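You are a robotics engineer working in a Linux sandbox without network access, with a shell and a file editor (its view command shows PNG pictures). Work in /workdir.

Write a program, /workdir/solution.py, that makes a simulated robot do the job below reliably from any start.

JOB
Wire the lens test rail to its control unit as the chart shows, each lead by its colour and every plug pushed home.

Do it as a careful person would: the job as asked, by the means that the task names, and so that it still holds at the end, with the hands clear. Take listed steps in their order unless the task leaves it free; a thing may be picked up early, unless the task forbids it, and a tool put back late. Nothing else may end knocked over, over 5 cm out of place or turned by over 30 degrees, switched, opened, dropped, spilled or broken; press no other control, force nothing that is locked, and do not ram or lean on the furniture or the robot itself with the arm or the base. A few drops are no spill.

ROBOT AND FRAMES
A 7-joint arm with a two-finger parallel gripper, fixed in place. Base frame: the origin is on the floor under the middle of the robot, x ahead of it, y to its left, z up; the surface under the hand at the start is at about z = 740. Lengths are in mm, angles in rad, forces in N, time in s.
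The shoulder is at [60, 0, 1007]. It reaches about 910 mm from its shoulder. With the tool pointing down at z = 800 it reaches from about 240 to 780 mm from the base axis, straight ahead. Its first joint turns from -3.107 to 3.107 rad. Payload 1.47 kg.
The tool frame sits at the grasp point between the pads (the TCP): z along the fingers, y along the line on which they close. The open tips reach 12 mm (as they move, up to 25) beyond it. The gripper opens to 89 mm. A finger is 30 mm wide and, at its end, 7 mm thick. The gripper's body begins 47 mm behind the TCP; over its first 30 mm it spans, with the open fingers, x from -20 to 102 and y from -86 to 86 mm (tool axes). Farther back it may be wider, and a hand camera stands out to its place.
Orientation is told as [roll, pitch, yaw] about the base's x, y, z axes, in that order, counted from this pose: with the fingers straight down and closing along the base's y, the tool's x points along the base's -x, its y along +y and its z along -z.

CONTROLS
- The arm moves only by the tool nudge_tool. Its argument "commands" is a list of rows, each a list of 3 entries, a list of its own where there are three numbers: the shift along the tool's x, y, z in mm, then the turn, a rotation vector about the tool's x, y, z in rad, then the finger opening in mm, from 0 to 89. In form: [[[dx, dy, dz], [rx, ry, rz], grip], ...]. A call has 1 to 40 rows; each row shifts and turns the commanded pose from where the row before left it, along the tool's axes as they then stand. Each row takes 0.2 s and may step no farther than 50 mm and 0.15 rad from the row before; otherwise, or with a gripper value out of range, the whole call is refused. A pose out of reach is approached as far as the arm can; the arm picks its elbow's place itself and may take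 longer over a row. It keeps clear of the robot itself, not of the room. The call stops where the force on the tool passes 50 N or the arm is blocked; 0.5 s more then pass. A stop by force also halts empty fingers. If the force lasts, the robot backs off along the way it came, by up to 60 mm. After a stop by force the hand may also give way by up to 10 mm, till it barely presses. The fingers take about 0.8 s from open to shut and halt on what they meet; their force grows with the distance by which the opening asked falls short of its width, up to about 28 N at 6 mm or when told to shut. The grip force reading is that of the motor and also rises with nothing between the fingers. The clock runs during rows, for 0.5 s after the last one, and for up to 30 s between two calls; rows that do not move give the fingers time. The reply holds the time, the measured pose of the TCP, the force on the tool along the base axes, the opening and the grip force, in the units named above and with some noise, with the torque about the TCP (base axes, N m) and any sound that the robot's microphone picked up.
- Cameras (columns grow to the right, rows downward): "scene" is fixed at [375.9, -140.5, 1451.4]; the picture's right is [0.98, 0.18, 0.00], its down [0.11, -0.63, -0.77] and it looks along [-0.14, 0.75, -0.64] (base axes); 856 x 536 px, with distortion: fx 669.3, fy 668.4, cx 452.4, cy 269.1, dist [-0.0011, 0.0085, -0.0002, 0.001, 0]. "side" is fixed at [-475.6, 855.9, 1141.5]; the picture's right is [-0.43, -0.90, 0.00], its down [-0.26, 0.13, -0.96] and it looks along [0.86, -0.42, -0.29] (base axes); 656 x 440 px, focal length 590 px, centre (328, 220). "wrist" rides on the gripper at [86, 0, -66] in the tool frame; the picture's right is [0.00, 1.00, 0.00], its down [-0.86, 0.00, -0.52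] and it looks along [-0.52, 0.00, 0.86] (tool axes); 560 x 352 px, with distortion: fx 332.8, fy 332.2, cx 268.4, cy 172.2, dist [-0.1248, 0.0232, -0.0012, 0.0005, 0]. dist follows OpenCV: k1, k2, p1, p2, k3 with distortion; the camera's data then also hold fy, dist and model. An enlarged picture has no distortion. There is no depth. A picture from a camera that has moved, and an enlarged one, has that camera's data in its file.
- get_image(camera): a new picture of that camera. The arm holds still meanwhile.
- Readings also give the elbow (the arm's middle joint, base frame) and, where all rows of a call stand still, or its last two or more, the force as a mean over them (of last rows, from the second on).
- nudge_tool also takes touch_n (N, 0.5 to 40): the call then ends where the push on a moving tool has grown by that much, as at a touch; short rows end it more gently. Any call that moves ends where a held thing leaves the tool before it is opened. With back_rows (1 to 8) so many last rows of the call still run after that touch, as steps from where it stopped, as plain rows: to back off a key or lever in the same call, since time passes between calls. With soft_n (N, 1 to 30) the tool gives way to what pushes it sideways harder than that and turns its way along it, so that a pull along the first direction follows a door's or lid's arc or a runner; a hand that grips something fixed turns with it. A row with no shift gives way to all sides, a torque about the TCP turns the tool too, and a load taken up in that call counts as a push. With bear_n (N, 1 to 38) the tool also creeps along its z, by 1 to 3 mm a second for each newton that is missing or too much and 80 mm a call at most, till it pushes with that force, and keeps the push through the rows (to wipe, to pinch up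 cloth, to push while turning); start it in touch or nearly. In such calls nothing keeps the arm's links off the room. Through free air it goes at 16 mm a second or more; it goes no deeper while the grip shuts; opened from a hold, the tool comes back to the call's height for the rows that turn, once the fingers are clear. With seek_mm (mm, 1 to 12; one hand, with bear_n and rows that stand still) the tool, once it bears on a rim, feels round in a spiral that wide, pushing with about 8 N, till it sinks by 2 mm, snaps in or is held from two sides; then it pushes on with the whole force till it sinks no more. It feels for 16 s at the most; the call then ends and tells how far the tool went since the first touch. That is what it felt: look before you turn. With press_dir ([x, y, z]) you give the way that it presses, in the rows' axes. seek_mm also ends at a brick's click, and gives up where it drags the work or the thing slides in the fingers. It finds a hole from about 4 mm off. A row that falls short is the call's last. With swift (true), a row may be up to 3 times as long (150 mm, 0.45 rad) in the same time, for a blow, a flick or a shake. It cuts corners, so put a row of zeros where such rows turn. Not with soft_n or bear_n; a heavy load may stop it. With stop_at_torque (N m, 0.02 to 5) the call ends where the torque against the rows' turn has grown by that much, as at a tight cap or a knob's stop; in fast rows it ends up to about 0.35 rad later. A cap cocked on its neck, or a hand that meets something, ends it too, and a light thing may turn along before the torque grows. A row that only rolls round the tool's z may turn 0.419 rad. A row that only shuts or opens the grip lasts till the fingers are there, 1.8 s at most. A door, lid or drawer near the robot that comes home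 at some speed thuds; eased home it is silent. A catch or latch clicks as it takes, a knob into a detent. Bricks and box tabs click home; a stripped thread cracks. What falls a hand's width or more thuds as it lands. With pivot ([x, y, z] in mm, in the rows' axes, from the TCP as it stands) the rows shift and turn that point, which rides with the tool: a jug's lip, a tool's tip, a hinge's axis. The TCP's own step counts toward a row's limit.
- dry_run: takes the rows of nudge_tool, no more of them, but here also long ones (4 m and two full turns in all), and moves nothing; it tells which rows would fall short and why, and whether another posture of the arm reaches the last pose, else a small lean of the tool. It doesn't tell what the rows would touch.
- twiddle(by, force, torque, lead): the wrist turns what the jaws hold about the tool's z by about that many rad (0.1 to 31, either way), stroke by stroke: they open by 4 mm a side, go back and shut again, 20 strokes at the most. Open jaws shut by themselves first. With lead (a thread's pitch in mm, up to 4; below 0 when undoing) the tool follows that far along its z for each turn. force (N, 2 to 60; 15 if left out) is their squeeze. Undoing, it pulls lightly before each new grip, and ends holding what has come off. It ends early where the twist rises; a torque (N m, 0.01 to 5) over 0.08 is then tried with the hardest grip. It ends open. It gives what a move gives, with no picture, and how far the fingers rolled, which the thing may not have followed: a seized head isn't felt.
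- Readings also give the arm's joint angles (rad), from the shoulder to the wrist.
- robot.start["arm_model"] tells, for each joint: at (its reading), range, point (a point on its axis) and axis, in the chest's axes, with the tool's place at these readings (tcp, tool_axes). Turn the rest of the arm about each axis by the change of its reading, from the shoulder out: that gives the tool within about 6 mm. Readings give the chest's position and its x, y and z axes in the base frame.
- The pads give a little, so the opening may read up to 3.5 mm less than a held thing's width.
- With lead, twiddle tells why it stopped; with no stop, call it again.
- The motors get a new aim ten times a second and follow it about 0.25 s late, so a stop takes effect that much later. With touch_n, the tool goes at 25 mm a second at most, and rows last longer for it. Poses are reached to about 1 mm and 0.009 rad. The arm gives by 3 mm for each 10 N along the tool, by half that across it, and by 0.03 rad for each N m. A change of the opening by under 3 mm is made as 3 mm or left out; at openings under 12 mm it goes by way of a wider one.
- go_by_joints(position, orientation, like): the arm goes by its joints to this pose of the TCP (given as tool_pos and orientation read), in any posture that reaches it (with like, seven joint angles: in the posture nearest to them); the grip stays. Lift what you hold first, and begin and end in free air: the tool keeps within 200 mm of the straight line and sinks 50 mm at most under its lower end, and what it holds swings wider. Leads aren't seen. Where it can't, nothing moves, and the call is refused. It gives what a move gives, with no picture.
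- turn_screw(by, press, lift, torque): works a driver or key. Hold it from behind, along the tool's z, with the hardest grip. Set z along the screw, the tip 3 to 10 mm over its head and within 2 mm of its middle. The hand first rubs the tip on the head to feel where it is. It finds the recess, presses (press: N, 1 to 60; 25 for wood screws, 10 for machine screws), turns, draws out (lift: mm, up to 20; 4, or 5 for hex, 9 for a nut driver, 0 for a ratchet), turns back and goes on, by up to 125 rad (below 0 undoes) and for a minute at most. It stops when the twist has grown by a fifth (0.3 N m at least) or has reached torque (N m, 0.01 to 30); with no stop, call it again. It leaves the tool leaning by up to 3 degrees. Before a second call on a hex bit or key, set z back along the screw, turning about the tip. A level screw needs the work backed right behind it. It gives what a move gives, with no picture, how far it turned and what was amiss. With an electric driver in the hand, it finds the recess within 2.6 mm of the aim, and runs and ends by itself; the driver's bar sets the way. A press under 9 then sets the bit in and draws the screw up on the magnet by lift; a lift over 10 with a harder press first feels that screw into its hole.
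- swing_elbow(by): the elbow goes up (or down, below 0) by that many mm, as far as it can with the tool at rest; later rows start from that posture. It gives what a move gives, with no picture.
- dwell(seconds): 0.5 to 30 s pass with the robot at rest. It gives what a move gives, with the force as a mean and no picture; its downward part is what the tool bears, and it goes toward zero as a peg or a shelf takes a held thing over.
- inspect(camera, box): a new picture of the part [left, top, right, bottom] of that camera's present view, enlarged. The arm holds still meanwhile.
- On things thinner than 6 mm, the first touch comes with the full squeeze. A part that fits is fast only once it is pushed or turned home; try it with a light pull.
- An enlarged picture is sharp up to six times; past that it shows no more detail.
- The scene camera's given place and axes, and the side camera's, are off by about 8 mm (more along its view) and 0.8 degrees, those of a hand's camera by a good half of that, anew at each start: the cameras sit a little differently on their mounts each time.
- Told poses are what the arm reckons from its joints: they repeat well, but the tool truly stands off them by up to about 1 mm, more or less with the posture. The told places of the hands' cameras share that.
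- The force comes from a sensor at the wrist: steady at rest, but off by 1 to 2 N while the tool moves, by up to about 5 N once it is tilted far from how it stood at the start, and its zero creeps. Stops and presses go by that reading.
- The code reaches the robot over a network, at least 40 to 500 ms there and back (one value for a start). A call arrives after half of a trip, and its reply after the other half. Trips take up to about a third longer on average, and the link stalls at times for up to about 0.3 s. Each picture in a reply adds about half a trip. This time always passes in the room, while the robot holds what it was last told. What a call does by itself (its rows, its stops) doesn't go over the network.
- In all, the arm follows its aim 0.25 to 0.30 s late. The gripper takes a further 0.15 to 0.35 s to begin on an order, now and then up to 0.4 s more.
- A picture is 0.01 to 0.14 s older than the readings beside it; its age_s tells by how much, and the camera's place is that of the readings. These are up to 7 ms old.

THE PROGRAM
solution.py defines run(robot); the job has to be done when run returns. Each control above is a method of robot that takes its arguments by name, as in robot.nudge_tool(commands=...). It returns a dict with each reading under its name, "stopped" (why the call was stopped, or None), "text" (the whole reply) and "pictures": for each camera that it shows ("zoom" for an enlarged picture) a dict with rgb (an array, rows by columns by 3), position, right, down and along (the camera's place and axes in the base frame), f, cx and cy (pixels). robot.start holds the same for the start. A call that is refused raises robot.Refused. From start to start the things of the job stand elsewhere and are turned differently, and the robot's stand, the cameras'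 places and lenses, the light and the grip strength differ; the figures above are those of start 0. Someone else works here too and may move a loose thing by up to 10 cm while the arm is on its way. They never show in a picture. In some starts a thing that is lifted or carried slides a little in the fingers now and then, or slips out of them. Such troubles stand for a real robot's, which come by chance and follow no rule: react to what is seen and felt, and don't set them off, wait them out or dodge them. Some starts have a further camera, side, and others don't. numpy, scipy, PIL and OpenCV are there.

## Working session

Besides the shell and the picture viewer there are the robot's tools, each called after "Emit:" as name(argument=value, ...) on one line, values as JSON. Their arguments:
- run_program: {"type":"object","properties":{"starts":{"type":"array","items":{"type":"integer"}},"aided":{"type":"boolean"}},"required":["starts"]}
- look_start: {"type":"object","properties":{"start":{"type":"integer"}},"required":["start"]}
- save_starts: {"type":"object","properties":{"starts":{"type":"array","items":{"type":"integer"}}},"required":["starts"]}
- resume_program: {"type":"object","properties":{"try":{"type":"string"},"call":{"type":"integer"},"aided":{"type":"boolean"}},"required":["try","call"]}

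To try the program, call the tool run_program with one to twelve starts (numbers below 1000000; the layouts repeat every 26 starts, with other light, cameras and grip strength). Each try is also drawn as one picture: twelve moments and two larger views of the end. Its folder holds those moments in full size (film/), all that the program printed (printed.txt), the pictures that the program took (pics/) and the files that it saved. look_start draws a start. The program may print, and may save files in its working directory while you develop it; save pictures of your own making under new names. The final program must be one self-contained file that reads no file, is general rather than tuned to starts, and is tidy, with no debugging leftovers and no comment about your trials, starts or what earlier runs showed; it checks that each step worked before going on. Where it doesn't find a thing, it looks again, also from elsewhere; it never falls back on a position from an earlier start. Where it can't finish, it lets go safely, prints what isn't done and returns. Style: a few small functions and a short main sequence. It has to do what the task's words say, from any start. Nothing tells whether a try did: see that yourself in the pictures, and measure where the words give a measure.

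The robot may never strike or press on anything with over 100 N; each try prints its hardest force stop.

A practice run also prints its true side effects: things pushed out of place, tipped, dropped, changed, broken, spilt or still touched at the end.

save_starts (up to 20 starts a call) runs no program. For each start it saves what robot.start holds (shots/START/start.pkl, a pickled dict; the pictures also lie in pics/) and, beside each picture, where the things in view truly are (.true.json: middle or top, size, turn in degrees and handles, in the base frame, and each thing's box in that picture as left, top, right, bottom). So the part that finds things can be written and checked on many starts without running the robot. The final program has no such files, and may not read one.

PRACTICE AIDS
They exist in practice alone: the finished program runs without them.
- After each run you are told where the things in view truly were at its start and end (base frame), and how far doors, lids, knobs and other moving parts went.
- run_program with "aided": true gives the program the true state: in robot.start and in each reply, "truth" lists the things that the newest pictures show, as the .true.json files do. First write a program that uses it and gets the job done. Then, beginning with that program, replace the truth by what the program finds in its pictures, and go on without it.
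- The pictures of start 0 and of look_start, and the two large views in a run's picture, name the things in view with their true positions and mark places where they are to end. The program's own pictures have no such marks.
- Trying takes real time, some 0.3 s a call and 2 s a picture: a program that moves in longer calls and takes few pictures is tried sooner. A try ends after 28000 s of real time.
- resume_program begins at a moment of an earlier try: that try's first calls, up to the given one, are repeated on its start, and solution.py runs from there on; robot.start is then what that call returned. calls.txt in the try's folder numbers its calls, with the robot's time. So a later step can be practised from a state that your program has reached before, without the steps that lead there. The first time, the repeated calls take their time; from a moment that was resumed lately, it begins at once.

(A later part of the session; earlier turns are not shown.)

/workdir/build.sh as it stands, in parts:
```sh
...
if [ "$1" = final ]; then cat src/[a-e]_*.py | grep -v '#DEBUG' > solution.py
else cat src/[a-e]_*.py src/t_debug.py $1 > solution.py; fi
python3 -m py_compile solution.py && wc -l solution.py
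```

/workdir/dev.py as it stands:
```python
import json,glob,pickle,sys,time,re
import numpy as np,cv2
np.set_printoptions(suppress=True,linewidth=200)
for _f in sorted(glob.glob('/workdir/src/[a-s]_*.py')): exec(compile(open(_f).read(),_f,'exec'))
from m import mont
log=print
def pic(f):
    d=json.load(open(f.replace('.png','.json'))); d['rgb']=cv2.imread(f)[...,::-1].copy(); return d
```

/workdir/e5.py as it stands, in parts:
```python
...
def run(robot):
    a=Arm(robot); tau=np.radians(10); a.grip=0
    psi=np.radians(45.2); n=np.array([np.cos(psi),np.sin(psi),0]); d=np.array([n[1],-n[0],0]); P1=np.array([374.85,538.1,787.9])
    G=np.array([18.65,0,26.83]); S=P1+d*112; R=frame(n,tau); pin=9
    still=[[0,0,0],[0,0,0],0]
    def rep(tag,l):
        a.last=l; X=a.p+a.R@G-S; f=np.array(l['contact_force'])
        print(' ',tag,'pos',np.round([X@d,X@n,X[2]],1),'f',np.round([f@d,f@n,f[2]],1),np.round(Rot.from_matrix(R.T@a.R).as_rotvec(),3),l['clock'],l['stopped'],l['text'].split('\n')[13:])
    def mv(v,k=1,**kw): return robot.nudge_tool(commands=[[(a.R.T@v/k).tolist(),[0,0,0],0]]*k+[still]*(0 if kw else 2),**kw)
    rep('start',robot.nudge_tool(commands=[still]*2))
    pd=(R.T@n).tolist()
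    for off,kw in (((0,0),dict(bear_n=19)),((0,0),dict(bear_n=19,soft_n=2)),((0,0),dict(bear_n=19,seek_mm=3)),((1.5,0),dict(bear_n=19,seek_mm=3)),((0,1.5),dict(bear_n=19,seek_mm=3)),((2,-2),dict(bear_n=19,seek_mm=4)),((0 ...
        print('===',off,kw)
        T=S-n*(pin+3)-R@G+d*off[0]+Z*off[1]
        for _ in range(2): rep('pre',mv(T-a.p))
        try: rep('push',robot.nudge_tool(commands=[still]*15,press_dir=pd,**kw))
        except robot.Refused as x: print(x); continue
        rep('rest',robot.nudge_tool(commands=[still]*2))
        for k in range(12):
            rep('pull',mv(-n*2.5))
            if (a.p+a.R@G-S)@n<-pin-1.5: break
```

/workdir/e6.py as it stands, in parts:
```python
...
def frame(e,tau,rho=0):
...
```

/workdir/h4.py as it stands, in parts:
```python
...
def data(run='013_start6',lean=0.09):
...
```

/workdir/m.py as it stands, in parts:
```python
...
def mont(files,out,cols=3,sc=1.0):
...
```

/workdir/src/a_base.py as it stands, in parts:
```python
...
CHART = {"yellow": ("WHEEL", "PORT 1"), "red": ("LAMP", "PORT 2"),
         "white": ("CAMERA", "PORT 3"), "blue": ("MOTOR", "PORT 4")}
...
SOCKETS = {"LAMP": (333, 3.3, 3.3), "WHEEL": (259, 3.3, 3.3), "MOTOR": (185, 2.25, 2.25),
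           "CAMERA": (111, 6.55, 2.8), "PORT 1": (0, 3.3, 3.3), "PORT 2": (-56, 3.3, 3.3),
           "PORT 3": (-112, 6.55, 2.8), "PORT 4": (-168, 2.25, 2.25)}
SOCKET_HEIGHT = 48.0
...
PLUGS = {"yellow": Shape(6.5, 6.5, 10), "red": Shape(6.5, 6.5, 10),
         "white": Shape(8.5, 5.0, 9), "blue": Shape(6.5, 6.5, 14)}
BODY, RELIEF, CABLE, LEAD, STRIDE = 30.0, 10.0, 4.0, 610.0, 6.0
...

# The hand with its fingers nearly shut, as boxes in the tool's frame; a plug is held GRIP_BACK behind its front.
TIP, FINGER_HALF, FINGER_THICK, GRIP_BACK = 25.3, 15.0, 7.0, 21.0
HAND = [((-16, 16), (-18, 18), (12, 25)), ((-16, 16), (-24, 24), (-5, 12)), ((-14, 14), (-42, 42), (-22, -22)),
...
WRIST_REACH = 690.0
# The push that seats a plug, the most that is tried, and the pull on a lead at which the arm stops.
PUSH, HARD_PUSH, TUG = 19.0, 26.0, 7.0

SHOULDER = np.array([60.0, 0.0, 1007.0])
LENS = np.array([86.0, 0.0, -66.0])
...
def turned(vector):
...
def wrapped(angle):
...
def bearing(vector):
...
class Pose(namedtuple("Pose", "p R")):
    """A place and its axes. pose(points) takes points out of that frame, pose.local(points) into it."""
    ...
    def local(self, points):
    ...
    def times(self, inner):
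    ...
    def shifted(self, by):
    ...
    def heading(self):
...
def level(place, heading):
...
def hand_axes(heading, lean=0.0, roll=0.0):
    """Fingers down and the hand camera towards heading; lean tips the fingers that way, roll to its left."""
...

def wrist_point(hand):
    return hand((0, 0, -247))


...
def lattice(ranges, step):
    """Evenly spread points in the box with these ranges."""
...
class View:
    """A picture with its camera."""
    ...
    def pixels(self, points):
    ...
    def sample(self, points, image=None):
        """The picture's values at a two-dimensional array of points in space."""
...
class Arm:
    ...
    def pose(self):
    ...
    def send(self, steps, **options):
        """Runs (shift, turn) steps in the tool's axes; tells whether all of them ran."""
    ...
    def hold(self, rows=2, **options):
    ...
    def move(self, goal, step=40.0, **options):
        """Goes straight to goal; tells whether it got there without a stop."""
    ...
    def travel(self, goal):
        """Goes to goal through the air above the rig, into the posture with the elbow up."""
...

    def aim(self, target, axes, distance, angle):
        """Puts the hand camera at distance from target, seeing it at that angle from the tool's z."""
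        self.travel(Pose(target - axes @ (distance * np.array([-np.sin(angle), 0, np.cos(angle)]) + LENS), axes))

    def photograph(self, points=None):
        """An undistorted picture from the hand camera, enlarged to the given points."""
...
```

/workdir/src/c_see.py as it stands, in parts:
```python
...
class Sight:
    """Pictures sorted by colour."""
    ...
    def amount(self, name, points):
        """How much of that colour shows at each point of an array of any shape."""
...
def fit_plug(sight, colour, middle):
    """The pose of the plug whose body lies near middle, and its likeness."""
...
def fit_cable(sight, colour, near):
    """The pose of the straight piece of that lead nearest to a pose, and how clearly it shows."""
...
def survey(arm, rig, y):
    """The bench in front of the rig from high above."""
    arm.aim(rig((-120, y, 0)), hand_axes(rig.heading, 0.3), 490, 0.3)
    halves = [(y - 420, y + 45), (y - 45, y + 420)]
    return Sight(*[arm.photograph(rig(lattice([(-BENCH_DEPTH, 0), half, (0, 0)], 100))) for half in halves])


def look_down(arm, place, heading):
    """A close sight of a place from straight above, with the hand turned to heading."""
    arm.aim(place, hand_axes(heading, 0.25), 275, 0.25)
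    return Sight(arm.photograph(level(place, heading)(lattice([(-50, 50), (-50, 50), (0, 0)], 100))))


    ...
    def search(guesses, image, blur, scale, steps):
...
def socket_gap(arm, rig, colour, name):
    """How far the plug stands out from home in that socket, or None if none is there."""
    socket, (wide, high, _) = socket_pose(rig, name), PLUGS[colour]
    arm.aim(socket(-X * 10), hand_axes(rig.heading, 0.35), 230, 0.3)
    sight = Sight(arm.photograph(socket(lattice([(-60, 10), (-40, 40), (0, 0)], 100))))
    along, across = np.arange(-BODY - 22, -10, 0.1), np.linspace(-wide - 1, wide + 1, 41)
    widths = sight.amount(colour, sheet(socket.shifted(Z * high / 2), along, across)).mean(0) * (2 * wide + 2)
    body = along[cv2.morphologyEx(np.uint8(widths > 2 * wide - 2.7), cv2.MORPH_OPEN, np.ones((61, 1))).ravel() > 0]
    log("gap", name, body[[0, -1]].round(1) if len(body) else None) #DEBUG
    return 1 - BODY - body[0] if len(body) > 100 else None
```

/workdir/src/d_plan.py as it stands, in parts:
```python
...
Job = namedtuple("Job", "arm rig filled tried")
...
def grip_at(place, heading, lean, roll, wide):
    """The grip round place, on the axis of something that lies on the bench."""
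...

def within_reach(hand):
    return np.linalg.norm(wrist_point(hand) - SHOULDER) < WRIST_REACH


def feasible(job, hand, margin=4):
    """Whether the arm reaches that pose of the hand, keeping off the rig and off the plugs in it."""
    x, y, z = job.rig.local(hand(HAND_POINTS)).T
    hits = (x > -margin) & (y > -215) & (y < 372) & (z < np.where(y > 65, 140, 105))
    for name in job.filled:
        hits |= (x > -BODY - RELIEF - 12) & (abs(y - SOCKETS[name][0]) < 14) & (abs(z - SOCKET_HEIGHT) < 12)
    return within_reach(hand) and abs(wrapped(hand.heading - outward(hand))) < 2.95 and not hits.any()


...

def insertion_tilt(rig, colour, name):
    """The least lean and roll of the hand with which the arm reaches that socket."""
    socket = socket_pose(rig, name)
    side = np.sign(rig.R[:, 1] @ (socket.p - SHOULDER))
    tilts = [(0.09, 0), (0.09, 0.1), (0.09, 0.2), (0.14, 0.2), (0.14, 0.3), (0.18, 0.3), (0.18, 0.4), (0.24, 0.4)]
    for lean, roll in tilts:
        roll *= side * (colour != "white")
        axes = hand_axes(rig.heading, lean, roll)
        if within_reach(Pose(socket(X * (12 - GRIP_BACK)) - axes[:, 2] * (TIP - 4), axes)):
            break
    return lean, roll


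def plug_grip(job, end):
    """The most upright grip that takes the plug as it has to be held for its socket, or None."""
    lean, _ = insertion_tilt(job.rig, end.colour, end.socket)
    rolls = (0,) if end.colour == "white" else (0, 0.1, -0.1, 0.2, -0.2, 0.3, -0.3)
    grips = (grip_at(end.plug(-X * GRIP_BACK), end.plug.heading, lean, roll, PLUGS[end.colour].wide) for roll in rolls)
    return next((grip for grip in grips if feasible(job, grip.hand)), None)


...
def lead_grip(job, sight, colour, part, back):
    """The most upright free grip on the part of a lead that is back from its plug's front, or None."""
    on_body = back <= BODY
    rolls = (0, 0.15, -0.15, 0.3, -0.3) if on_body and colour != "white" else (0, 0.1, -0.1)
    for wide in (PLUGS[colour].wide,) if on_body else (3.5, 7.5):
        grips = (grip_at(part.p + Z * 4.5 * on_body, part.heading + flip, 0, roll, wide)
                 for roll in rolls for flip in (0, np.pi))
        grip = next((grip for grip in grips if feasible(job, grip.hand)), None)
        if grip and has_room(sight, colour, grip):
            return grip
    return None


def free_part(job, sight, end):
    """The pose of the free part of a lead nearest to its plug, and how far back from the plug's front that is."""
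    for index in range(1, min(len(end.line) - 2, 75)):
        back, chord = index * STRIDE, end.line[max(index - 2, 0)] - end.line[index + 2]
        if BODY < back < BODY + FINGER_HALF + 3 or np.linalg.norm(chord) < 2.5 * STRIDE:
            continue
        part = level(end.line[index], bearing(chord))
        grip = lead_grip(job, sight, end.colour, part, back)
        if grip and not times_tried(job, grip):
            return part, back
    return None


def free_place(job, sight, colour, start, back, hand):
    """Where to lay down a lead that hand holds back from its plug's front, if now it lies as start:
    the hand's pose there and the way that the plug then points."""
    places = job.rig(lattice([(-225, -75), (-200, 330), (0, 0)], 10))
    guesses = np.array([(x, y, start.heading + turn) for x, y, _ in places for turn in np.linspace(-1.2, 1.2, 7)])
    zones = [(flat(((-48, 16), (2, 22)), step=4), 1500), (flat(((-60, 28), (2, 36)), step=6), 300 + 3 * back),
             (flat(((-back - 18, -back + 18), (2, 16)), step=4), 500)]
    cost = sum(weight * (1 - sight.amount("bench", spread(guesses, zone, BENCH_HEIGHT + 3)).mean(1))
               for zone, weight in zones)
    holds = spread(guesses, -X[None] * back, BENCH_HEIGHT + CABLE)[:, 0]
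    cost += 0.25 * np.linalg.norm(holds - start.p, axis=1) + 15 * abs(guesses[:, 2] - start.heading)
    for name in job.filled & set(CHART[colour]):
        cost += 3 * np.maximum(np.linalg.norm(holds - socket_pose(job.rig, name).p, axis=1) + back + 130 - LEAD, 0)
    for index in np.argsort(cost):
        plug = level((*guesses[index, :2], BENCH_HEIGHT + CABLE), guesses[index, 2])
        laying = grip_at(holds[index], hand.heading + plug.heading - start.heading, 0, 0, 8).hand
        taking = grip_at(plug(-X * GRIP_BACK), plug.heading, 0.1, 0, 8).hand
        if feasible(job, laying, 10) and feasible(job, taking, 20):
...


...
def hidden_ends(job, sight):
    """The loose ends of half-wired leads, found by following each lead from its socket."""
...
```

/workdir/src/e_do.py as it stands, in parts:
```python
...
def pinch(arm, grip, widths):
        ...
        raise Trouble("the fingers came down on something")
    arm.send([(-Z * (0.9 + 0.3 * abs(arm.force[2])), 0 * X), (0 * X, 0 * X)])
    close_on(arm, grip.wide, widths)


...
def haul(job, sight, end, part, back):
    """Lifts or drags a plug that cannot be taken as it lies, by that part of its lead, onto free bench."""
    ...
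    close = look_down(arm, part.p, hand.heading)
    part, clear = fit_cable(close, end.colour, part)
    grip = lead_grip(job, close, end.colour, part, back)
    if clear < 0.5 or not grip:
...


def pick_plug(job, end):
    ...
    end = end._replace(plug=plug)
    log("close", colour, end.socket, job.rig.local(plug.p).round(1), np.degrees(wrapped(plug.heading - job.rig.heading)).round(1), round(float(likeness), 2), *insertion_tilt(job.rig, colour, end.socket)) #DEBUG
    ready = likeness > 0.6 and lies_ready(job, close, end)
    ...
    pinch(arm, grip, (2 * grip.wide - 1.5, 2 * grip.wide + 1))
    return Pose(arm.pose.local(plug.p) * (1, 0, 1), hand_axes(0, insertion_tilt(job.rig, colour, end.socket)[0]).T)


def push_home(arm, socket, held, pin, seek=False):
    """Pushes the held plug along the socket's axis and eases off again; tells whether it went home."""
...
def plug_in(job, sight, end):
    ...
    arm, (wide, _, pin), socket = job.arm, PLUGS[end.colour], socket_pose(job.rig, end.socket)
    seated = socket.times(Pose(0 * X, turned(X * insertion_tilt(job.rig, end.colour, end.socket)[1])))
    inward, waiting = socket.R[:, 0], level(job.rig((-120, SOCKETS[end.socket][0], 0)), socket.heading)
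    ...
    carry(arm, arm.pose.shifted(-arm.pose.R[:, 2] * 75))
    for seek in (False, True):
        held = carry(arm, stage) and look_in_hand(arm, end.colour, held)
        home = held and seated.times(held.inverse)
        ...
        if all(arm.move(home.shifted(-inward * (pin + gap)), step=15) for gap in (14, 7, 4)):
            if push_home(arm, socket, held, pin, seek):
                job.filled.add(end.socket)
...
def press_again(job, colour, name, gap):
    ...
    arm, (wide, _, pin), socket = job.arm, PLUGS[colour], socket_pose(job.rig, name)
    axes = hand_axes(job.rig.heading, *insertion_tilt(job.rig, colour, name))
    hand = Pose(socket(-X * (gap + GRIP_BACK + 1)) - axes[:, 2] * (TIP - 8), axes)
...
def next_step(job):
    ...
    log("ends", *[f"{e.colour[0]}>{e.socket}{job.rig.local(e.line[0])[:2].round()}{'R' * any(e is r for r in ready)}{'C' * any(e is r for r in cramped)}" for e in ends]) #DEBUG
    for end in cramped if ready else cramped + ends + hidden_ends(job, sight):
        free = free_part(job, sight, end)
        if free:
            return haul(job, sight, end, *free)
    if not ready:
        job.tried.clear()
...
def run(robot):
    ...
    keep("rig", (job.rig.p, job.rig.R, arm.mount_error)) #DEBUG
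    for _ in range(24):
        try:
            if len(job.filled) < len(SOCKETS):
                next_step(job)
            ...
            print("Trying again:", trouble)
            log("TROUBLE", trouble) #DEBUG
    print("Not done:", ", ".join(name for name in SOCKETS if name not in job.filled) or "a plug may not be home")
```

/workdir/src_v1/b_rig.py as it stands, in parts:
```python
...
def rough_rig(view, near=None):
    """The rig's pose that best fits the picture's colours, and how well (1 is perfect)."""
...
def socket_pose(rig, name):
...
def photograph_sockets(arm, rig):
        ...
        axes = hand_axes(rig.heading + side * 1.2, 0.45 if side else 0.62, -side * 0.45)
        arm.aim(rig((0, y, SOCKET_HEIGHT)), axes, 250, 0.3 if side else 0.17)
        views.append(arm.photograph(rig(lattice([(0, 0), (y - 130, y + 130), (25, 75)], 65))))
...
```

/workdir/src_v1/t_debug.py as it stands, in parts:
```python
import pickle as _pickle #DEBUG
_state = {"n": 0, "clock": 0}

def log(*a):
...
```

```bash
cd /workdir && cat > k1.py <<'E'
from dev import *
from scipy.optimize import nnls
s=pickle.load(open(sorted(glob.glob('shots/*/start.pkl'))[0],'rb')); M=s['arm_model']
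def fk(q):
    R=np.eye(3); t=np.zeros(3); out=[]
    for a,p,q0,qi in zip(M['axis'],M['point'],M['at'],q):
        a=np.array(a);p=np.array(p); out.append((R@a,R@p+t+(0,0,1007.1)))
        Ri=turned(a*(qi-q0)); t=t+R@(p-Ri@p); R=R@Ri
    return out, R@np.array(M['tcp'])+t+(0,0,1007.1)
if __name__=='__main__':
    D=pickle.load(open('runs/018_start3/data.pkl','rb'))
    A=[];b=[];A2=[]
    for cp,cR,p,R,F,T,q in D[1:]:
        J,tcp=fk(q); J=np.array([np.r_[np.cross(a,p-o),a] for a,o in J]).T
        w=np.r_[F,np.array(T)*1000]; tau=J.T@w
        d=np.r_[p-cp,Rotation.from_matrix(R@cR.T).as_rotvec()]
        W=np.array([1,1,1,150,150,150.])
        cart=[np.r_[R[:,2]*(R[:,2]@F),0,0,0],np.r_[F-R[:,2]*(R[:,2]@F),0,0,0],np.r_[0,0,0,T]]
        A.append(np.column_stack([J*tau/1e3]+cart)*W[:,None]); b.append(d*W)
    print(tcp-p)
    A=np.vstack(A);b=np.concatenate(b)
    for cols in (range(10),range(7)):
        x,r=nnls(A[:,cols],b); print((1/np.maximum(x[:7],1e-9)).round(),x[7:].round(3),r/np.sqrt(len(b)))
    print((b-A[:,:7]@x).reshape(-1,6).round(1)[::2])
E
python3 k1.py
```

```text
[-0.66590825  0.11593971 -0.02761958]
[8.050e+02 1.000e+09 2.334e+03 4.050e+02 2.690e+02 1.000e+09 1.000e+09] [0.36  0.051 0.034] 0.40283063023556326
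[7.480e+02 1.383e+03 1.089e+03 1.047e+03 1.300e+02 2.000e+02 1.000e+09] [] 0.5391231744907027
[[ 0.3 -0.2 -0.3 -0.   0.  -0. ]
 [-0.2  0.2  1.1 -0.   0.1  0.1]
 [-0.4  0.   0.2 -0.2  0.   0.6]
 [ 0.2  0.2  0.6 -0.2  0.4  0.3]
 [-0.3 -1.  -0.4 -0.3  0.3  0.6]
 [ 0.5  0.3  0.9 -0.   0.4  0.5]
 [-0.  -0.5  0.  -0.1  0.3  0.7]
 [ 0.2 -0.2 -0.6 -0.2  0.2  0.4]
 [ 1.6 -0.1 -0.1 -0.1 -0.2  0.2]
 [ 0.9 -0.4 -1.5 -0.3 -0.   0.4]
 [ 0.7 -1.3 -0.2  0.  -0.2  0.2]]
```

```bash
cd /workdir && ls; ls shots | tr '\n' ' '; ls shots/5 shots/5/pics; python3 -c "
import json,glob
for f in glob.glob('shots/5/pics/*scene*true.json'):
    for t in json.load(open(f)): print({k:v for k,v in t.items() if k!='box'})
" | cut -c1-220; cat x12.py
```

```text
__pycache__
build.sh
coarse.py
dev.py
e1.py
e2.py
e3.py
e4.py
e5.py
e6.py
fix_coarse.pkl
h1.py
h2.py
h3.py
h4.py
h5.py
h6.py
h7.py
h8.py
h9.py
k1.py
kin.py
lg.sh
lib0.py
m.py
mkx.py
mont.py
mont2.py
pics
pk.py
runs
shape.py
shots
solution.py
src
src_v1
start0
tri0.py
tri1.py
view
x.py
x1.py
x10.py
x11.py
x12.py
x2.py
x3.py
x4.py
x5.py
x6.py
x7.py
x8.py
x9.py
0 1 10 11 12 13 14 15 16 17 18 19 2 20 21 22 23 24 25 3 4 5 6 7 8 9 shots/5:
pics
start.pkl

shots/5/pics:
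000_scene.json
000_scene.png
000_scene.true.json
000_side.json
000_side.png
000_side.true.json
000_wrist.json
000_wrist.png
000_wrist.true.json
from dev import *
import dev
dev.log=lambda *a:None
ims=[]
def show(S,rig,tag,filled=()):
    P=rig(np.dstack([*np.meshgrid(np.arange(30,-300,-1.6),np.arange(480,-380,-1.6),indexing='ij'),np.full((207,538),4.)]))
    im=np.uint8(np.max([v.sample(P) for v,_ in S.layers],0))[...,::-1].copy(); cv2.putText(im,tag,(5,200),0,0.7,(255,0,255),2)
    px=lambda p:np.int32(np.round((np.array([480,30])-rig.local(p)[...,[1,0]])/1.6))
    out=tag; t=time.time(); job=Job(None,rig,set(filled),deque())
    ends=in_best_order(job,loose_ends(job,S))
    for e in ends+(hidden_ends(job,S) if tag=="412" else []):
        r=lies_ready(job,S,e); c=e.plug and not plug_grip(job,e)
        out+=f" {e.colour[0]}{rig.local(e.line[0])[0]:.0f}>{e.socket[0]+e.socket[-1]}{'' if r else 'C' if c else 'X'}"
        if not r:
            f=free_part(job,S,e)
            if f:
                part,back=f; out+=f'({back:.0f})'; g=lead_grip(job,S,e.colour,part,back)
                hand,ahead=free_place(job,S,e.colour,level(part.p,bearing(e.line[0]-part.p)),back,g.hand)
                cv2.circle(im,tuple(px(part.p)),8,(0,0,0),1); cv2.arrowedLine(im,tuple(px(hand.p)),tuple(px(hand.p+ahead*(back+10))),(0,255,0),1,tipLength=.1)
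    print(out,round(time.time()-t,1)); ims.append(im)
if __name__=='__main__':
  for run in sorted(glob.glob('runs/012_start*/data.pkl')):
    D=pickle.load(open(run,'rb')); rig=Pose(*D['rig']); v=View(D['ov'],D['err']); show(Sight(v),rig,run[14:16])
  p,R,me=pickle.load(open('runs/013_start6/rig.pkl','rb'))
  F=['PORT 1','LAMP','PORT 3','MOTOR','PORT 2','CAMERA']
  for n,k in ((162,3),(364,3),(412,5),(436,5),(479,6)):
    show(Sight(*[View(pickle.load(open(f'runs/013_start6/pic{k:03d}.pkl','rb')),me) for k in (n,n+1)]),Pose(p,R),str(n),F[:k])
  mont(ims,'view/m.jpg',3,1)Traceback (most recent call last):
  File "<string>", line 4, in <module>
    for t in json.load(open(f)): print({k:v for k,v in t.items() if k!='box'})
                                                       ^^^^^^^
AttributeError: 'str' object has no attribute 'items'
```

```bash
cd /workdir && python3 -c "
import json,glob
d=json.load(open('shots/5/pics/000_scene.true.json')); print(d.keys())
for t in d['things'] if 'things' in d else []: print({k:v for k,v in t.items() if k!='box'})
" | cut -c1-220; cat > l26.py <<'E'
from dev import *
import dev
dev.log=lambda *a:None
out={}
for n in range(26):
    s=pickle.load(open(f'shots/{n}/start.pkl','rb'))
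    T={}
    for f in glob.glob(f'shots/{n}/pics/*true.json'):
        for t in json.load(open(f))['things']: T[(t['name'],tuple(t['centre']))]=t
    out[n]=list(T.values())
pickle.dump(out,open('truth26.pkl','wb'))
print(sorted({t['name'] for v in out.values() for t in v}))
E
python3 l26.py
```

```text
dict_keys(['time_s', 'things'])
{'name': 'yellow lead', 'centre': [510.0, 52.0, 744.0], 'corners': [[552.0, 182.0, 746.0], [503.0, 186.0, 746.0], [478.0, -60.0, 742.0], [516.0, -61.0, 742.0]], 'top_z': 747.0}
{'name': 'yellow plug', 'centre': [506.0, 209.0, 746.0], 'size': [13.0, 13.0, 50.0], 'yaw': -8.0, 'tilt': 90, 'foot_top_z': [740.0, 753.0]}
{'name': 'yellow plug', 'centre': [554.0, 205.0, 746.0], 'size': [13.0, 13.0, 50.0], 'yaw': -5.0, 'tilt': 90, 'foot_top_z': [740.0, 753.0]}
{'name': 'red lead', 'centre': [491.0, 563.0, 743.0], 'corners': [[526.0, 429.0, 746.0], [484.0, 678.0, 742.0], [451.0, 674.0, 742.0], [489.0, 436.0, 746.0]], 'top_z': 746.0}
{'name': 'red plug', 'centre': [486.0, 413.0, 746.0], 'size': [13.0, 13.0, 50.0], 'yaw': 172.0, 'tilt': 90, 'foot_top_z': [739.0, 754.0]}
{'name': 'red plug', 'centre': [529.0, 407.0, 746.0], 'size': [13.0, 13.0, 50.0], 'yaw': -173.0, 'tilt': 90, 'foot_top_z': [740.0, 753.0]}
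{'name': 'white lead', 'centre': [465.0, 116.0, 743.0], 'corners': [[537.0, 20.0, 745.0], [420.0, 244.0, 745.0], [383.0, 222.0, 745.0], [512.0, 4.0, 747.0]], 'top_z': 748.0}
{'name': 'white plug', 'centre': [371.0, 242.0, 745.0], 'size': [17.0, 10.0, 49.0], 'yaw': 30.0, 'tilt': 90, 'foot_top_z': [740.0, 750.0]}
{'name': 'white plug', 'centre': [412.0, 265.0, 745.0], 'size': [17.0, 10.0, 49.0], 'yaw': 23.0, 'tilt': 90, 'foot_top_z': [740.0, 750.0]}
{'name': 'blue lead', 'centre': [444.0, 535.0, 743.0], 'corners': [[489.0, 645.0, 743.0], [462.0, 655.0, 746.0], [386.0, 412.0, 746.0], [428.0, 403.0, 746.0]], 'top_z': 746.0}
{'name': 'blue plug', 'centre': [378.0, 388.0, 746.0], 'size': [13.0, 13.0, 54.0], 'yaw': 161.0, 'tilt': 90, 'foot_top_z': [739.0, 754.0]}
{'name': 'blue plug', 'centre': [423.0, 378.0, 746.0], 'size': [13.0, 13.0, 54.0], 'yaw': 169.0, 'tilt': 90, 'foot_top_z': [739.0, 754.0]}
['blue lead', 'blue plug', 'red lead', 'red plug', 'white lead', 'white plug', 'yellow lead', 'yellow plug']
```

```bash
cd /workdir && cat > l26b.py <<'E'
from dev import *
T=pickle.load(open('truth26.pkl','rb')); rigs={}
for n in range(26):
    s=pickle.load(open(f'shots/{n}/start.pkl','rb'))
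    f=f'runs/012_start{n}/data.pkl'
    import os
    if os.path.exists(f): rig=Pose(*pickle.load(open(f,'rb'))['rig']); tag='*'
    else: rig,_=rough_rig(View(s['pictures']['scene'])); tag=' '
    rigs[n]=(rig.p,rig.R)
    P=sorted([(*rig.local(t['centre'])[:2].round(),t['name'][0],round(np.degrees(wrapped(np.radians(t['yaw']+90)-rig.heading)))) for t in T[n] if 'plug' in t['name']])
    print(f"{n:2d}{tag}{np.degrees(rig.heading):4.0f}",rig.local(SHOULDER)[:2].round(),' '.join(f"{c}({x:.0f},{y:.0f},{h})" for x,y,c,h in P[::-1]))
pickle.dump(rigs,open('rigs26.pkl','wb'))
E
python3 l26b.py
```

```text
 0   46 [-606. -141.] r(-28,114,-72) y(-41,-50,81) r(-73,101,-81) y(-88,-42,81) b(-144,115,-94) w(-166,20,91) b(-193,117,-94) w(-214,20,91)
 1*  45 [-596. -107.] r(-53,177,-111) b(-79,50,-89) r(-98,194,-111) y(-119,-30,85) b(-128,48,-89) y(-167,-25,85) w(-172,46,68) w(-217,64,68)
 2   43 [-538. -176.] y(-18,-104,101) r(-51,153,-67) y(-65,-113,101) r(-96,135,-67) w(-141,-83,87) b(-187,132,-83) w(-189,-80,87) b(-235,126,-83)
 3*  45 [-601. -156.] r(-58,116,-78) y(-79,-21,75) r(-105,105,-78) y(-125,-9,75) b(-138,226,-72) w(-173,68,86) b(-184,212,-74) w(-221,71,86)
 4*  45 [-602. -106.] y(-30,36,84) r(-70,163,-101) y(-78,42,84) r(-122,162,-99) b(-129,101,-118) w(-170,8,105) b(-182,99,-112) w(-217,-4,105)
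 5*  -0 [-534. -214.] y(-41,-8,85) r(-66,194,-83) y(-89,-4,82) r(-109,200,-98) b(-172,165,-101) w(-183,52,113) b(-217,175,-109) w(-224,29,120)
 6*  -0 [-534. -163.] y(-46,8,81) r(-54,103,-91) y(-94,12,85) r(-101,115,-92) w(-163,57,97) b(-170,169,-116) w(-211,54,101) b(-213,192,-119)
 7   46 [-618.  -99.] r(-50,4,-102) y(-62,-95,56) r(-97,14,-102) y(-103,-69,53) b(-181,119,-51) w(-183,8,95) b(-219,89,-52) w(-228,-0,102)
 8*  45 [-601.  -57.] r(-44,122,-98) y(-65,-121,65) r(-91,129,-98) y(-108,-109,76) w(-163,-114,78) b(-174,167,-51) w(-212,-108,86) b(-213,137,-51)
 9*  -0 [-483. -113.] y(-32,25,67) r(-71,187,-87) y(-76,44,67) r(-119,184,-87) w(-165,-4,58) b(-179,99,-82) w(-206,22,58) b(-227,92,-82)
10*  45 [-552. -156.] r(-51,24,-109) y(-55,-108,101) b(-95,177,-98) r(-97,40,-109) y(-102,-118,101) b(-143,184,-98) w(-182,-34,83) w(-231,-28,83)
11*  45 [-603. -156.] r(-24,83,-72) y(-51,-26,120) r(-67,67,-76) y(-92,-50,120) b(-132,88,-82) w(-162,-43,90) b(-178,80,-94) w(-210,-44,90)
12    2 [-515. -171.] y(15,96,92) r(-33,205,-80) y(-34,94,93) r(-80,197,-80) w(-125,61,80) b(-132,197,-68) w(-171,70,80) b(-177,180,-68)
13*  45 [-601. -106.] y(-94,29,68) y(-139,48,68) b(-147,132,-90) w(-166,-110,74) r(-179,63,-99) b(-192,133,-94) w(-212,-97,74) r(-229,52,-86)
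14   46 [-515.  -74.] y(-52,-80,86) r(-63,91,-92) y(-100,-77,86) r(-111,92,-93) b(-174,140,-109) w(-194,-30,98) b(-217,159,-115) w(-242,-36,98)
15    2 [-547. -141.] r(-43,117,-82) y(-88,1,53) r(-91,110,-82) y(-127,30,53) b(-156,216,-98) w(-171,-44,120) b(-204,221,-98) w(-213,-69,120)
16   46 [-563.  -88.] y(-61,-11,72) r(-71,93,-100) y(-107,5,72) r(-120,112,-97) b(-166,48,-112) w(-187,-49,87) b(-212,65,-113) w(-235,-46,87)
17   46 [-613. -102.] b(-36,33,-98) r(-62,112,-108) b(-83,60,-83) y(-90,-47,113) r(-111,115,-93) y(-134,-66,113) w(-182,33,55) w(-222,60,56)
18    0 [-471. -218.] r(-3,144,-80) y(-14,-28,80) r(-51,135,-80) y(-62,-20,80) w(-143,1,82) b(-173,124,-110) w(-190,7,82) b(-217,139,-111)
19   45 [-608.  -47.] y(-47,63,110) r(-52,197,-103) y(-92,46,110) r(-98,208,-103) w(-147,-112,87) b(-161,141,-103) w(-195,-109,87) b(-208,151,-103)
20   45 [-617.  -93.] r(-32,100,-89) r(-80,99,-89) y(-81,-98,61) y(-123,-75,61) b(-132,140,-56) b(-172,113,-56) w(-195,-24,68) w(-240,-7,68)
21    1 [-499. -170.] r(-42,193,-72) y(-54,-42,91) r(-87,179,-72) y(-102,-43,91) w(-190,-63,95) b(-195,41,-96) w(-238,-67,95) b(-241,46,-96)
22   44 [-490. -118.] r(-43,204,-98) y(-73,64,-98) r(-91,210,-98) y(-122,55,-77) b(-162,126,-59) w(-163,35,124) w(-199,5,126) b(-202,101,-59)
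23   44 [-537.  -75.] y(-47,10,67) r(-60,195,-97) b(-70,98,-118) y(-94,28,69) r(-107,201,-97) b(-113,120,-118) w(-148,30,78) w(-195,39,82)
24   44 [-539.  -54.] r(-21,184,-65) r(-65,164,-65) y(-87,50,89) w(-132,-106,64) y(-135,52,89) b(-160,196,-78) w(-176,-85,64) b(-207,186,-78)
25   47 [-522.  -69.] r(-33,168,-100) r(-81,176,-100) y(-109,-146,80) b(-118,104,-119) b(-160,126,-118) w(-179,17,97) y(-183,-140,81) w(-227,10,97)
```

```bash
cd /workdir && cat > g1.py <<'E'
from dev import *
run='014_start4'
p,R,me=pickle.load(open(f'runs/{run}/rig.pkl','rb')); rig=Pose(p,R)
ims=[]
for n in (24,25,65,206):
    v=View(pickle.load(open(f'runs/{run}/pic{n:03d}.pkl','rb')),me); print(n,rig.local(v.camera.p).round(),v.rgb.shape)
import os
print([f for f in sorted(os.listdir(f'runs/{run}/pics'))][:12])
ims=[]
for n in (9,21,12,3):
    v=View(pickle.load(open(f'runs/{run}/pic{n:03d}.pkl','rb')),me); print(n,rig.local(v.camera.p).round(),v.rgb.shape)
    im=v.rgb[...,::-1].copy()
    for y in (111,185,259,333):
        for x,c in ((0,(255,0,255)),(10,(0,255,0))):
            P=v.pixels(rig([(x,y,z) for z in (70,90,110,130)]))
            for q in P: cv2.circle(im,tuple(np.int32(q)),2,c,-1)
    ims.append(im)
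mont(ims,'view/m.jpg',2,1)
E
python3 g1.py
```

```text
24 [-118.   64.  490.] (350, 560, 3)
25 [-118.   64.  490.] (350, 560, 3)
65 [-19. 185. 278.] (350, 560, 3)
206 [-19. 110. 278.] (350, 560, 3)
['000_scene.json', '000_scene.png', '000_side.json', '000_side.png', '000_wrist.json', '000_wrist.png', '003_zoom.json', '003_zoom.png', '007_zoom.json', '007_zoom.png', '011_zoom.json', '011_zoom.png']
9 [-111.  227.  271.] (350, 560, 3)
21 [-112.  215.  271.] (350, 560, 3)
12 [-105.  221.  274.] (350, 560, 3)
3 [-159.   12.  461.] (350, 560, 3)
```

View /workdir/view/m.jpg

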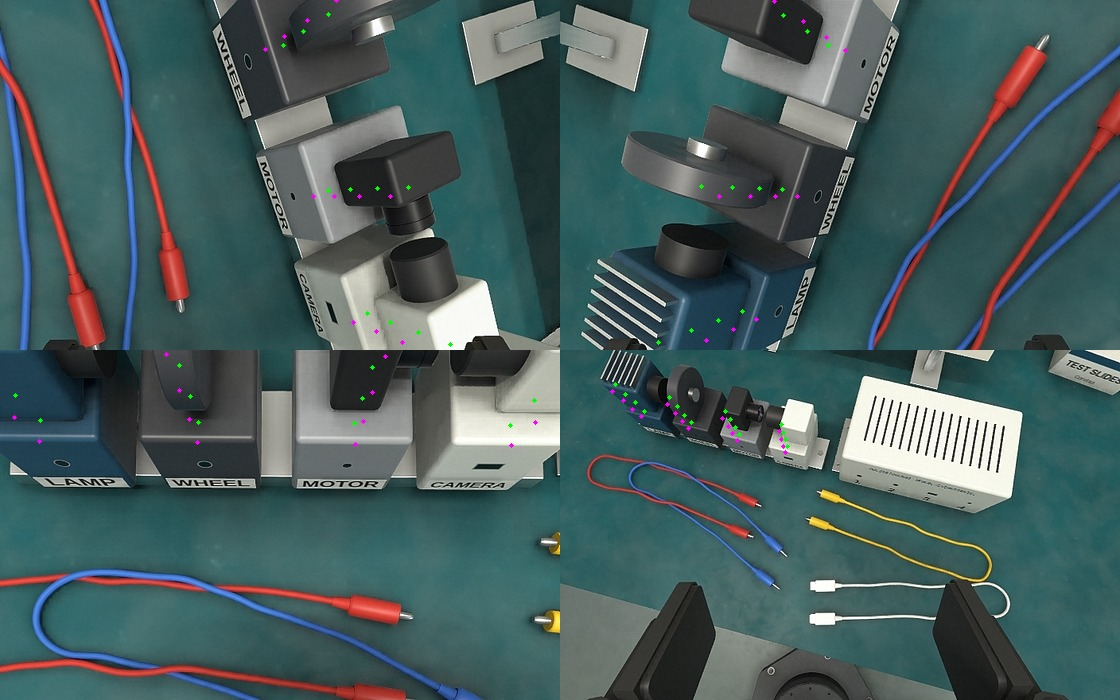

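```bash
cd /workdir && cat > g2.py <<'E'
from dev import *
run='014_start4'
p,R,me=pickle.load(open(f'runs/{run}/rig.pkl','rb')); rig=Pose(p,R)
L=lambda n:View(pickle.load(open(f'runs/{run}/pic{n:03d}.pkl','rb')),me)
S=Sight(L(267),L(268)); C=Sight(L(271)); print(S.fringe,C.fringe,S.layers[0][0].data['f'])
P=rig(np.dstack([*np.meshgrid(np.arange(-140,-270,-.5),np.arange(260,110,-.5),indexing='ij'),np.full((260,300),2.)]))
ims=[]
for s in (S,C):
    ims.append(np.uint8(np.max([v.sample(P) for v,_ in s.layers],0))[...,::-1].copy())
    ims.append(np.uint8(255*np.dstack([s.amount('blue',P),s.amount('bench',P)*.5,s.amount('leads',P)-s.amount('blue',P)]).clip(0,1)))
mont(ims,'view/m.jpg',4,1)
E
python3 g2.py
```

```text
3.838258898788645 2.1499471612475842 557.8
```

View /workdir/view/m.jpg

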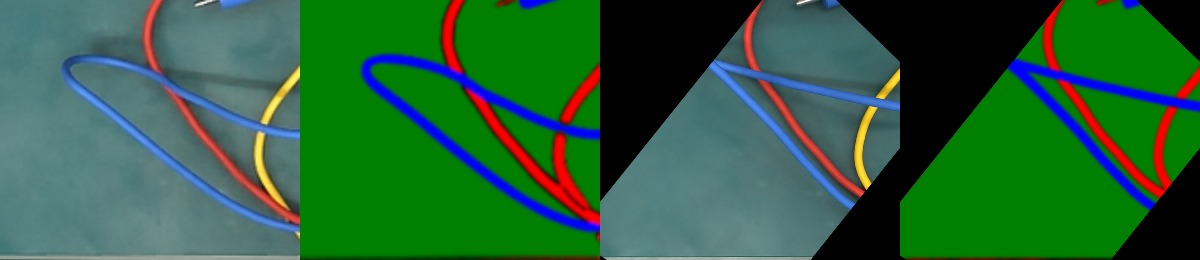

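```bash
cd /workdir && cp -r src src_v2 && python3 - <<'E'
import re
def sub(path, old, new):
    s=open(path).read(); assert s.count(old)==1,(path,old[:50],s.count(old)); open(path,'w').write(s.replace(old,new))
def fn(path, name, new):
    s=open(path).read(); m=re.search(rf'^def {name}\(.*?(?=^\S|\Z)',s[s.index(f'def {name}('):],re.S|re.M)
    a=s.index(f'\ndef {name}(')+1; rest=s[a:]; m=re.search(r'\n\n\n|\Z',rest); open(path,'w').write(s[:a]+new.strip('\n')+(rest[m.start():] or '\n'))
A,C,D,Ee='src/a_base.py','src/c_see.py','src/d_plan.py','src/e_do.py'
sub(A,'''# The hand with its fingers nearly shut, as boxes in the tool's frame; a plug is held GRIP_BACK behind its front.
TIP, FINGER_HALF, FINGER_THICK, GRIP_BACK = 25.3, 15.0, 7.0, 21.0''','''# A plug is held GRIP_BACK behind its front, with the hand leaning back from it by LEAN to clear the rig.
GRIP_BACK, LEAN = 21.0, 0.1
# The hand with its fingers nearly shut, as boxes in the tool's frame.
TIP, FINGER_HALF, FINGER_THICK = 25.3, 15.0, 7.0''')
sub(A,'''# The push that seats a plug, the most that is tried, and the pull on a lead at which the arm stops.
PUSH, HARD_PUSH, TUG = 19.0, 26.0, 7.0''','''# The pushes that are tried on a plug, and the pull on a lead at which the arm stops.
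PUSHES, TUG = (9, 13, 16, 19, 22, 25), 7.0''')
sub(A,'''def wrist_point(hand):
    return hand((0, 0, -247))
''','''def viewpoint(target, axes, distance, angle):
    """The hand's pose that puts its camera at distance from target, seeing it at that angle from the tool's z."""
    return Pose(target - axes @ (distance * np.array([-np.sin(angle), 0, np.cos(angle)]) + LENS), axes)


def within_reach(hand):
    return np.linalg.norm(hand((0, 0, -247)) - SHOULDER) < WRIST_REACH
''')
sub(A,'''    def aim(self, target, axes, distance, angle):
        """Puts the hand camera at distance from target, seeing it at that angle from the tool's z."""
        self.travel(Pose(target - axes @ (distance * np.array([-np.sin(angle), 0, np.cos(angle)]) + LENS), axes))

''','')
sub('src/b_rig.py','arm.aim(rig((0, y, SOCKET_HEIGHT)), axes, 250, 0.3 if side else 0.17)','arm.travel(viewpoint(rig((0, y, SOCKET_HEIGHT)), axes, 250, 0.3 if side else 0.17))')
sub(C,'arm.aim(rig((-120, y, 0)), hand_axes(rig.heading, 0.3), 490, 0.3)','arm.travel(viewpoint(rig((-120, y, 0)), hand_axes(rig.heading, 0.3), 490, 0.3))')
sub(C,'arm.aim(socket(-X * 10), hand_axes(rig.heading, 0.35), 230, 0.3)','arm.travel(viewpoint(socket(-X * 10), hand_axes(rig.heading, 0.35), 230, 0.3))')
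sub(C,'''    """A close sight of a place from straight above, with the hand turned to heading."""
    arm.aim(place, hand_axes(heading, 0.25), 275, 0.25)
''','''    """A close sight of a place from straight above, with the hand turned to heading as far as the arm reaches."""
    turn = wrapped(bearing(place - SHOULDER) - heading)
    hands = [viewpoint(place, hand_axes(heading + part * turn, 0.25), 275, 0.25) for part in (0, 0.25, 0.5, 0.75, 1)]
    arm.travel(next(filter(within_reach, hands), hands[-1]))
''')
sub(D,'''def within_reach(hand):
    return np.linalg.norm(wrist_point(hand) - SHOULDER) < WRIST_REACH


''','')
sub(D,'hits = (x > -margin) & (y > -215) & (y < 372) & (z < np.where(y > 65, 140, 105))','''on_rail = y > 65
    hits = (x > 7 * (on_rail & (z > 78)) - margin) & (y > -215) & (y < 372) & (z < np.where(on_rail, 138, 105))''')
fn(D,'insertion_tilt','''
def insertion_roll(rig, colour, name):
    """The least roll of the hand about a round plug's axis with which the arm reaches that socket."""
    socket = socket_pose(rig, name)
    for roll in np.arange(0, 0.6, 0.05) * np.sign(-socket.local(SHOULDER)[1]) * (colour != "white"):
        axes = hand_axes(rig.heading, LEAN, roll)
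        if within_reach(Pose(socket(X * (12 - GRIP_BACK)) - axes[:, 2] * (TIP - 4), axes)):
            break
    return roll
''')
fn(D,'plug_grip','''
def plug_grip(job, end):
    """The most upright grip that takes the plug as it has to be held for its socket, or None."""
    rolls = (0,) if end.colour == "white" else (0, 0.1, -0.1, 0.2, -0.2)
    grips = (grip_at(end.plug(-X * GRIP_BACK), end.plug.heading, LEAN, roll, PLUGS[end.colour].wide) for roll in rolls)
    return next((grip for grip in grips if feasible(job, grip.hand)), None)
''')
sub(D,'rolls = (0, 0.15, -0.15, 0.3, -0.3) if on_body and colour != "white" else (0, 0.1, -0.1)','rolls = sorted(np.arange(-6, 7) / 10 if on_body and colour != "white" else (0, 0.1, -0.1), key=abs)')
sub(D,'''    for index in range(1, min(len(end.line) - 2, 75)):
        back, chord = index * STRIDE, end.line[max(index - 2, 0)] - end.line[index + 2]
        if BODY < back < BODY + FINGER_HALF + 3 or np.linalg.norm(chord) < 2.5 * STRIDE:
            continue
        part = level(end.line[index], bearing(chord))
        grip = lead_grip(job, sight, end.colour, part, back)
''','''    for index in (3, 2, 4, 1, 5, *range(8, min(len(end.line) - 2, 75))):
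        back, chord = index * STRIDE, end.line[max(index - 2, 0)] - end.line[index + 2]
        part = level(end.line[index], bearing(chord))
        grip = np.linalg.norm(chord) > 2.5 * STRIDE and lead_grip(job, sight, end.colour, part, back)
''')
sub(D,'lattice([(-225, -75), (-200, 330), (0, 0)], 10)','lattice([(-205, -75), (-200, 330), (0, 0)], 10)')
sub(D,'plug.heading, 0.1, 0, 8).hand','plug.heading, LEAN, 0, 8).hand')
sub(Ee,'''    arm.send([(-Z * (0.9 + 0.3 * abs(arm.force[2])), 0 * X), (0 * X, 0 * X)])
''','''    rolled = abs(grip.hand.R[2, 1]) > 0.15
    if rolled:
        arm.grip(2 * grip.wide + 1.5)
        arm.move(arm.pose.shifted(down * 4), step=0.7, touch_n=3)
    arm.send([(-Z * (0.9 - 0.8 * rolled + 0.3 * abs(arm.force[2])), 0 * X), (0 * X, 0 * X)])
    log("lowest", round(arm.pose.p[2] - grip.hand.p[2], 2), "roll", grip.hand.R[2, 1].round(2), arm.force) #DEBUG
''')
sub(Ee,'''    part, clear = fit_cable(close, end.colour, part)
''','''    if back <= BODY:
        plug, clear = fit_plug(close, end.colour, end.line[2:4].mean(0))
        part = level((*plug(-X * back)[:2], part.p[2]), plug.heading)
    else:
        part, clear = fit_cable(close, end.colour, part)
''')
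sub(Ee,', *insertion_tilt(job.rig, colour, end.socket)) #DEBUG',', insertion_roll(job.rig, colour, end.socket).round(2)) #DEBUG')
sub(Ee,'hand_axes(0, insertion_tilt(job.rig, colour, end.socket)[0]).T','hand_axes(0, LEAN).T')
fn(Ee,'push_home','''
def push_home(arm, socket, held, pin):
    """Feels the held plug into the socket, pushes it ever harder until it snaps home, and eases off again.
    The arm gives sideways under the push, so the hand is steered to keep the force along the socket's axis."""
    def push(force, aside=0 * X, **options):
        axes = arm.pose.R.T
        arm.send([(axes @ aside / 4, 0 * X)] * 4 + [(0 * X, 0 * X)] * 6,
                 bear_n=force, press_dir=(axes @ socket.R[:, 0]).tolist(), **options)
        log("push", force, socket.local(arm.pose(held.p)).round(1), ((arm.force - zero) @ socket.R).round(1), arm.sounds) #DEBUG
        return socket.local(arm.pose(held.p))[0] + pin

    arm.sounds, zero, steered = "", arm.force, 0 * X
    if push(5) > 2.5 or push(8, seek_mm=4, pivot=held(X * pin).tolist()) > 2.5:
        for force in PUSHES:
            if "snap" not in arm.sounds:
                aside = socket.R @ (0.8 * (arm.force - zero) @ socket.R * (0, 1, 1) + Z)
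                steered = steered + aside
                push(force, aside)
    push(1.5, -steered)
    return "snap" in arm.sounds
''')
sub(Ee,'turned(X * insertion_tilt(job.rig, end.colour, end.socket)[1])','turned(X * insertion_roll(job.rig, end.colour, end.socket))')
sub(Ee,'    for seek in (False, True):\n','    for _ in range(2):\n')
sub(Ee,'push_home(arm, socket, held, pin, seek)','push_home(arm, socket, held, pin)')
sub(Ee,'hand_axes(job.rig.heading, *insertion_tilt(job.rig, colour, name))','hand_axes(job.rig.heading, LEAN, insertion_roll(job.rig, colour, name))')
sub(Ee,'''    for end in cramped if ready else cramped + ends + hidden_ends(job, sight):
        free = free_part(job, sight, end)
        if free:
            return haul(job, sight, end, *free)
''','''    stuck = cramped if ready else ends + hidden_ends(job, sight)
    holds = [(end, *free) for end in stuck if (free := free_part(job, sight, end))]
    if holds:
        return haul(job, sight, *min(holds, key=lambda hold: hold[2]))
''')
sub(Ee,'''    for _ in range(24):
''','''    for _ in range(24):
        if _state["bad"] >= 6: break #DEBUG
''')
sub(Ee,'''            log("TROUBLE", trouble) #DEBUG
''','''            log("TROUBLE", trouble); _state["bad"] += 1 #DEBUG
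''')
sub('src/t_debug.py','"clock": 0}','"clock": 0, "bad": 0}')
E
cat > ed.py <<'E'
import re
A,B,C,D,E='src/a_base.py','src/b_rig.py','src/c_see.py','src/d_plan.py','src/e_do.py'
def sub(path, old, new):
    s=open(path).read(); assert s.count(old)==1,(path,old[:50],s.count(old)); open(path,'w').write(s.replace(old,new))
def fn(path, name, new):
    s=open(path).read(); a=s.index(f'\ndef {name}(')+1; rest=s[a:]; m=re.search(r'\n\n\n|\Z',rest)
    open(path,'w').write(s[:a]+new.strip('\n')+(rest[m.start():] or '\n'))
E
./build.sh; grep -n "aim(\|insertion_tilt\|wrist_point\|HARD_PUSH" src/[a-e]*.py
cat > f1.py <<'E'
from dev import *
for n,(p,R) in pickle.load(open('rigs26.pkl','rb')).items():
    rig=Pose(p,R); out=''
    for c,names in CHART.items():
        for name in names:
            job=Job(None,rig,set(SOCKETS)-{name},deque()); roll=insertion_roll(rig,c,name)
            ok=[]
            for pitch in np.radians(np.arange(-8,30)):
                held=Pose(np.zeros(3),hand_axes(0,LEAN).T); held=Pose(held.R@(21,0,0)+(0,0,20.5),held.R@turned(Y*pitch))
                home=socket_pose(rig,name).times(Pose(0*X,turned(X*roll))).times(held.inverse)
                if feasible(job,home,1.5): ok.append(round(np.degrees(pitch)))
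            out+=f" {name[0]+name[-1]}:{roll:.2f}[{min(ok,default=99)},{max(ok,default=99)}]"
    if n in(0,3,5,7,8,12,18,22): print(n,out)
E
python3 f1.py; python3 x12.py
```

```text
1042 solution.py
0  WL:0.10[-4,29] P1:0.00[-8,29] LP:0.35[8,29] P2:0.00[-8,29] CA:0.00[-4,29] P3:0.00[-8,29] MR:0.00[-4,29] P4:-0.00[-8,29]
3  WL:0.10[-3,29] P1:0.00[-8,29] LP:0.40[13,29] P2:0.00[-8,29] CA:0.00[-4,29] P3:0.00[-8,29] MR:0.00[-4,29] P4:-0.00[-8,29]
5  WL:0.00[-2,29] P1:0.00[-8,29] LP:0.30[4,29] P2:0.00[-8,29] CA:0.00[-4,29] P3:0.00[-8,29] MR:0.00[-4,29] P4:0.00[-8,29]
7  WL:0.00[-3,29] P1:0.00[-8,29] LP:0.25[1,29] P2:0.00[-8,29] CA:0.00[-4,29] P3:-0.00[-8,29] MR:0.00[-4,29] P4:-0.00[-8,29]
8  WL:0.00[-4,29] P1:0.00[-8,29] LP:0.00[-2,29] P2:0.00[-8,29] CA:0.00[-4,29] P3:-0.00[-8,29] MR:0.00[-4,29] P4:-0.00[-8,29]
12  WL:0.00[-4,29] P1:0.00[-8,29] LP:0.05[-3,29] P2:0.00[-8,29] CA:0.00[-4,29] P3:0.00[-8,29] MR:0.00[-4,29] P4:0.00[-8,29]
18  WL:0.00[-4,29] P1:0.00[-8,29] LP:0.10[-4,29] P2:0.00[-8,29] CA:0.00[-4,29] P3:0.00[-8,29] MR:0.00[-4,29] P4:0.00[-8,29]
22  WL:0.00[-4,29] P1:0.00[-8,29] LP:0.00[-4,29] P2:0.00[-8,29] CA:0.00[-4,29] P3:0.00[-8,29] MR:0.00[-4,29] P4:-0.00[-8,29]
1/ w-170>P3 r-61>LP y-121>P1 b-131>P4 r-106>P2X(174) b-83>MR y-169>WL w-216>CA 1.9
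10 b-96>MRX(48) r-55>LPC(18) r-100>P2 y-57>P1C(18) w-181>P3 w-229>CA y-103>WL b-143>P4 2.0
11 b-129>MR w-161>P3 r-17>LPC(24) y-57>P1C(18) y-98>WL b-177>P4 w-210>CA r-61>P2 2.1
13 r-181>LP b-147>MRX(48) y-89>P1 w-163>P3 y-134>WL w-210>CA b-194>P4X(48) r-227>P2 2.2
3/ w-174>P3 r-56>LP b-135>MRX(162) y-76>P1 y-122>WL b-181>P4 w-223>CA r-103>P2 2.0
4/ r-71>LPX w-173>P3 b-134>MR y-27>P1C(18) r-123>P2 w-220>CA y-75>WL b-186>P4 2.0
5/ r-63>LP w-190>P3 w-232>CA y-87>WL y-40>P1C(18) b-173>MR r-111>P2 b-220>P4 1.9
6/ r-56>LP w-167>P3 b-176>MR y-45>P1C(18) y-94>WL r-102>P2 w-216>CA b-219>P4 2.0
8/ r-47>LPC(18) r-94>P2 b-167>MR y-60>P1 w-162>P3 y-105>WL b-205>P4 w-212>CA 1.8
9/ w-159>P3 r-72>LP y-28>P1C(18) r-120>P2 w-200>CA b-179>MR b-227>P4 y-72>WL 1.7
162 b-176>MR b-219>P4X(228) w-216>CA r-192>P2 y-84>WLC(18) 2.4
364 b-176>MR b-219>P4X(228) w-205>CAX r-191>P2 y-71>WLX(18) 2.1
412 w-205>CAX b-214>P4 y-70>WLX(84) y-79>WLX(60) w-265>CAX(264) b-214>P4X(18) 2.4
436 w-203>CAX b-212>P4X(30) y-71>WLC(84) 1.5
479 b-211>P4X(24) y-123>WLX(138) 1.2
```

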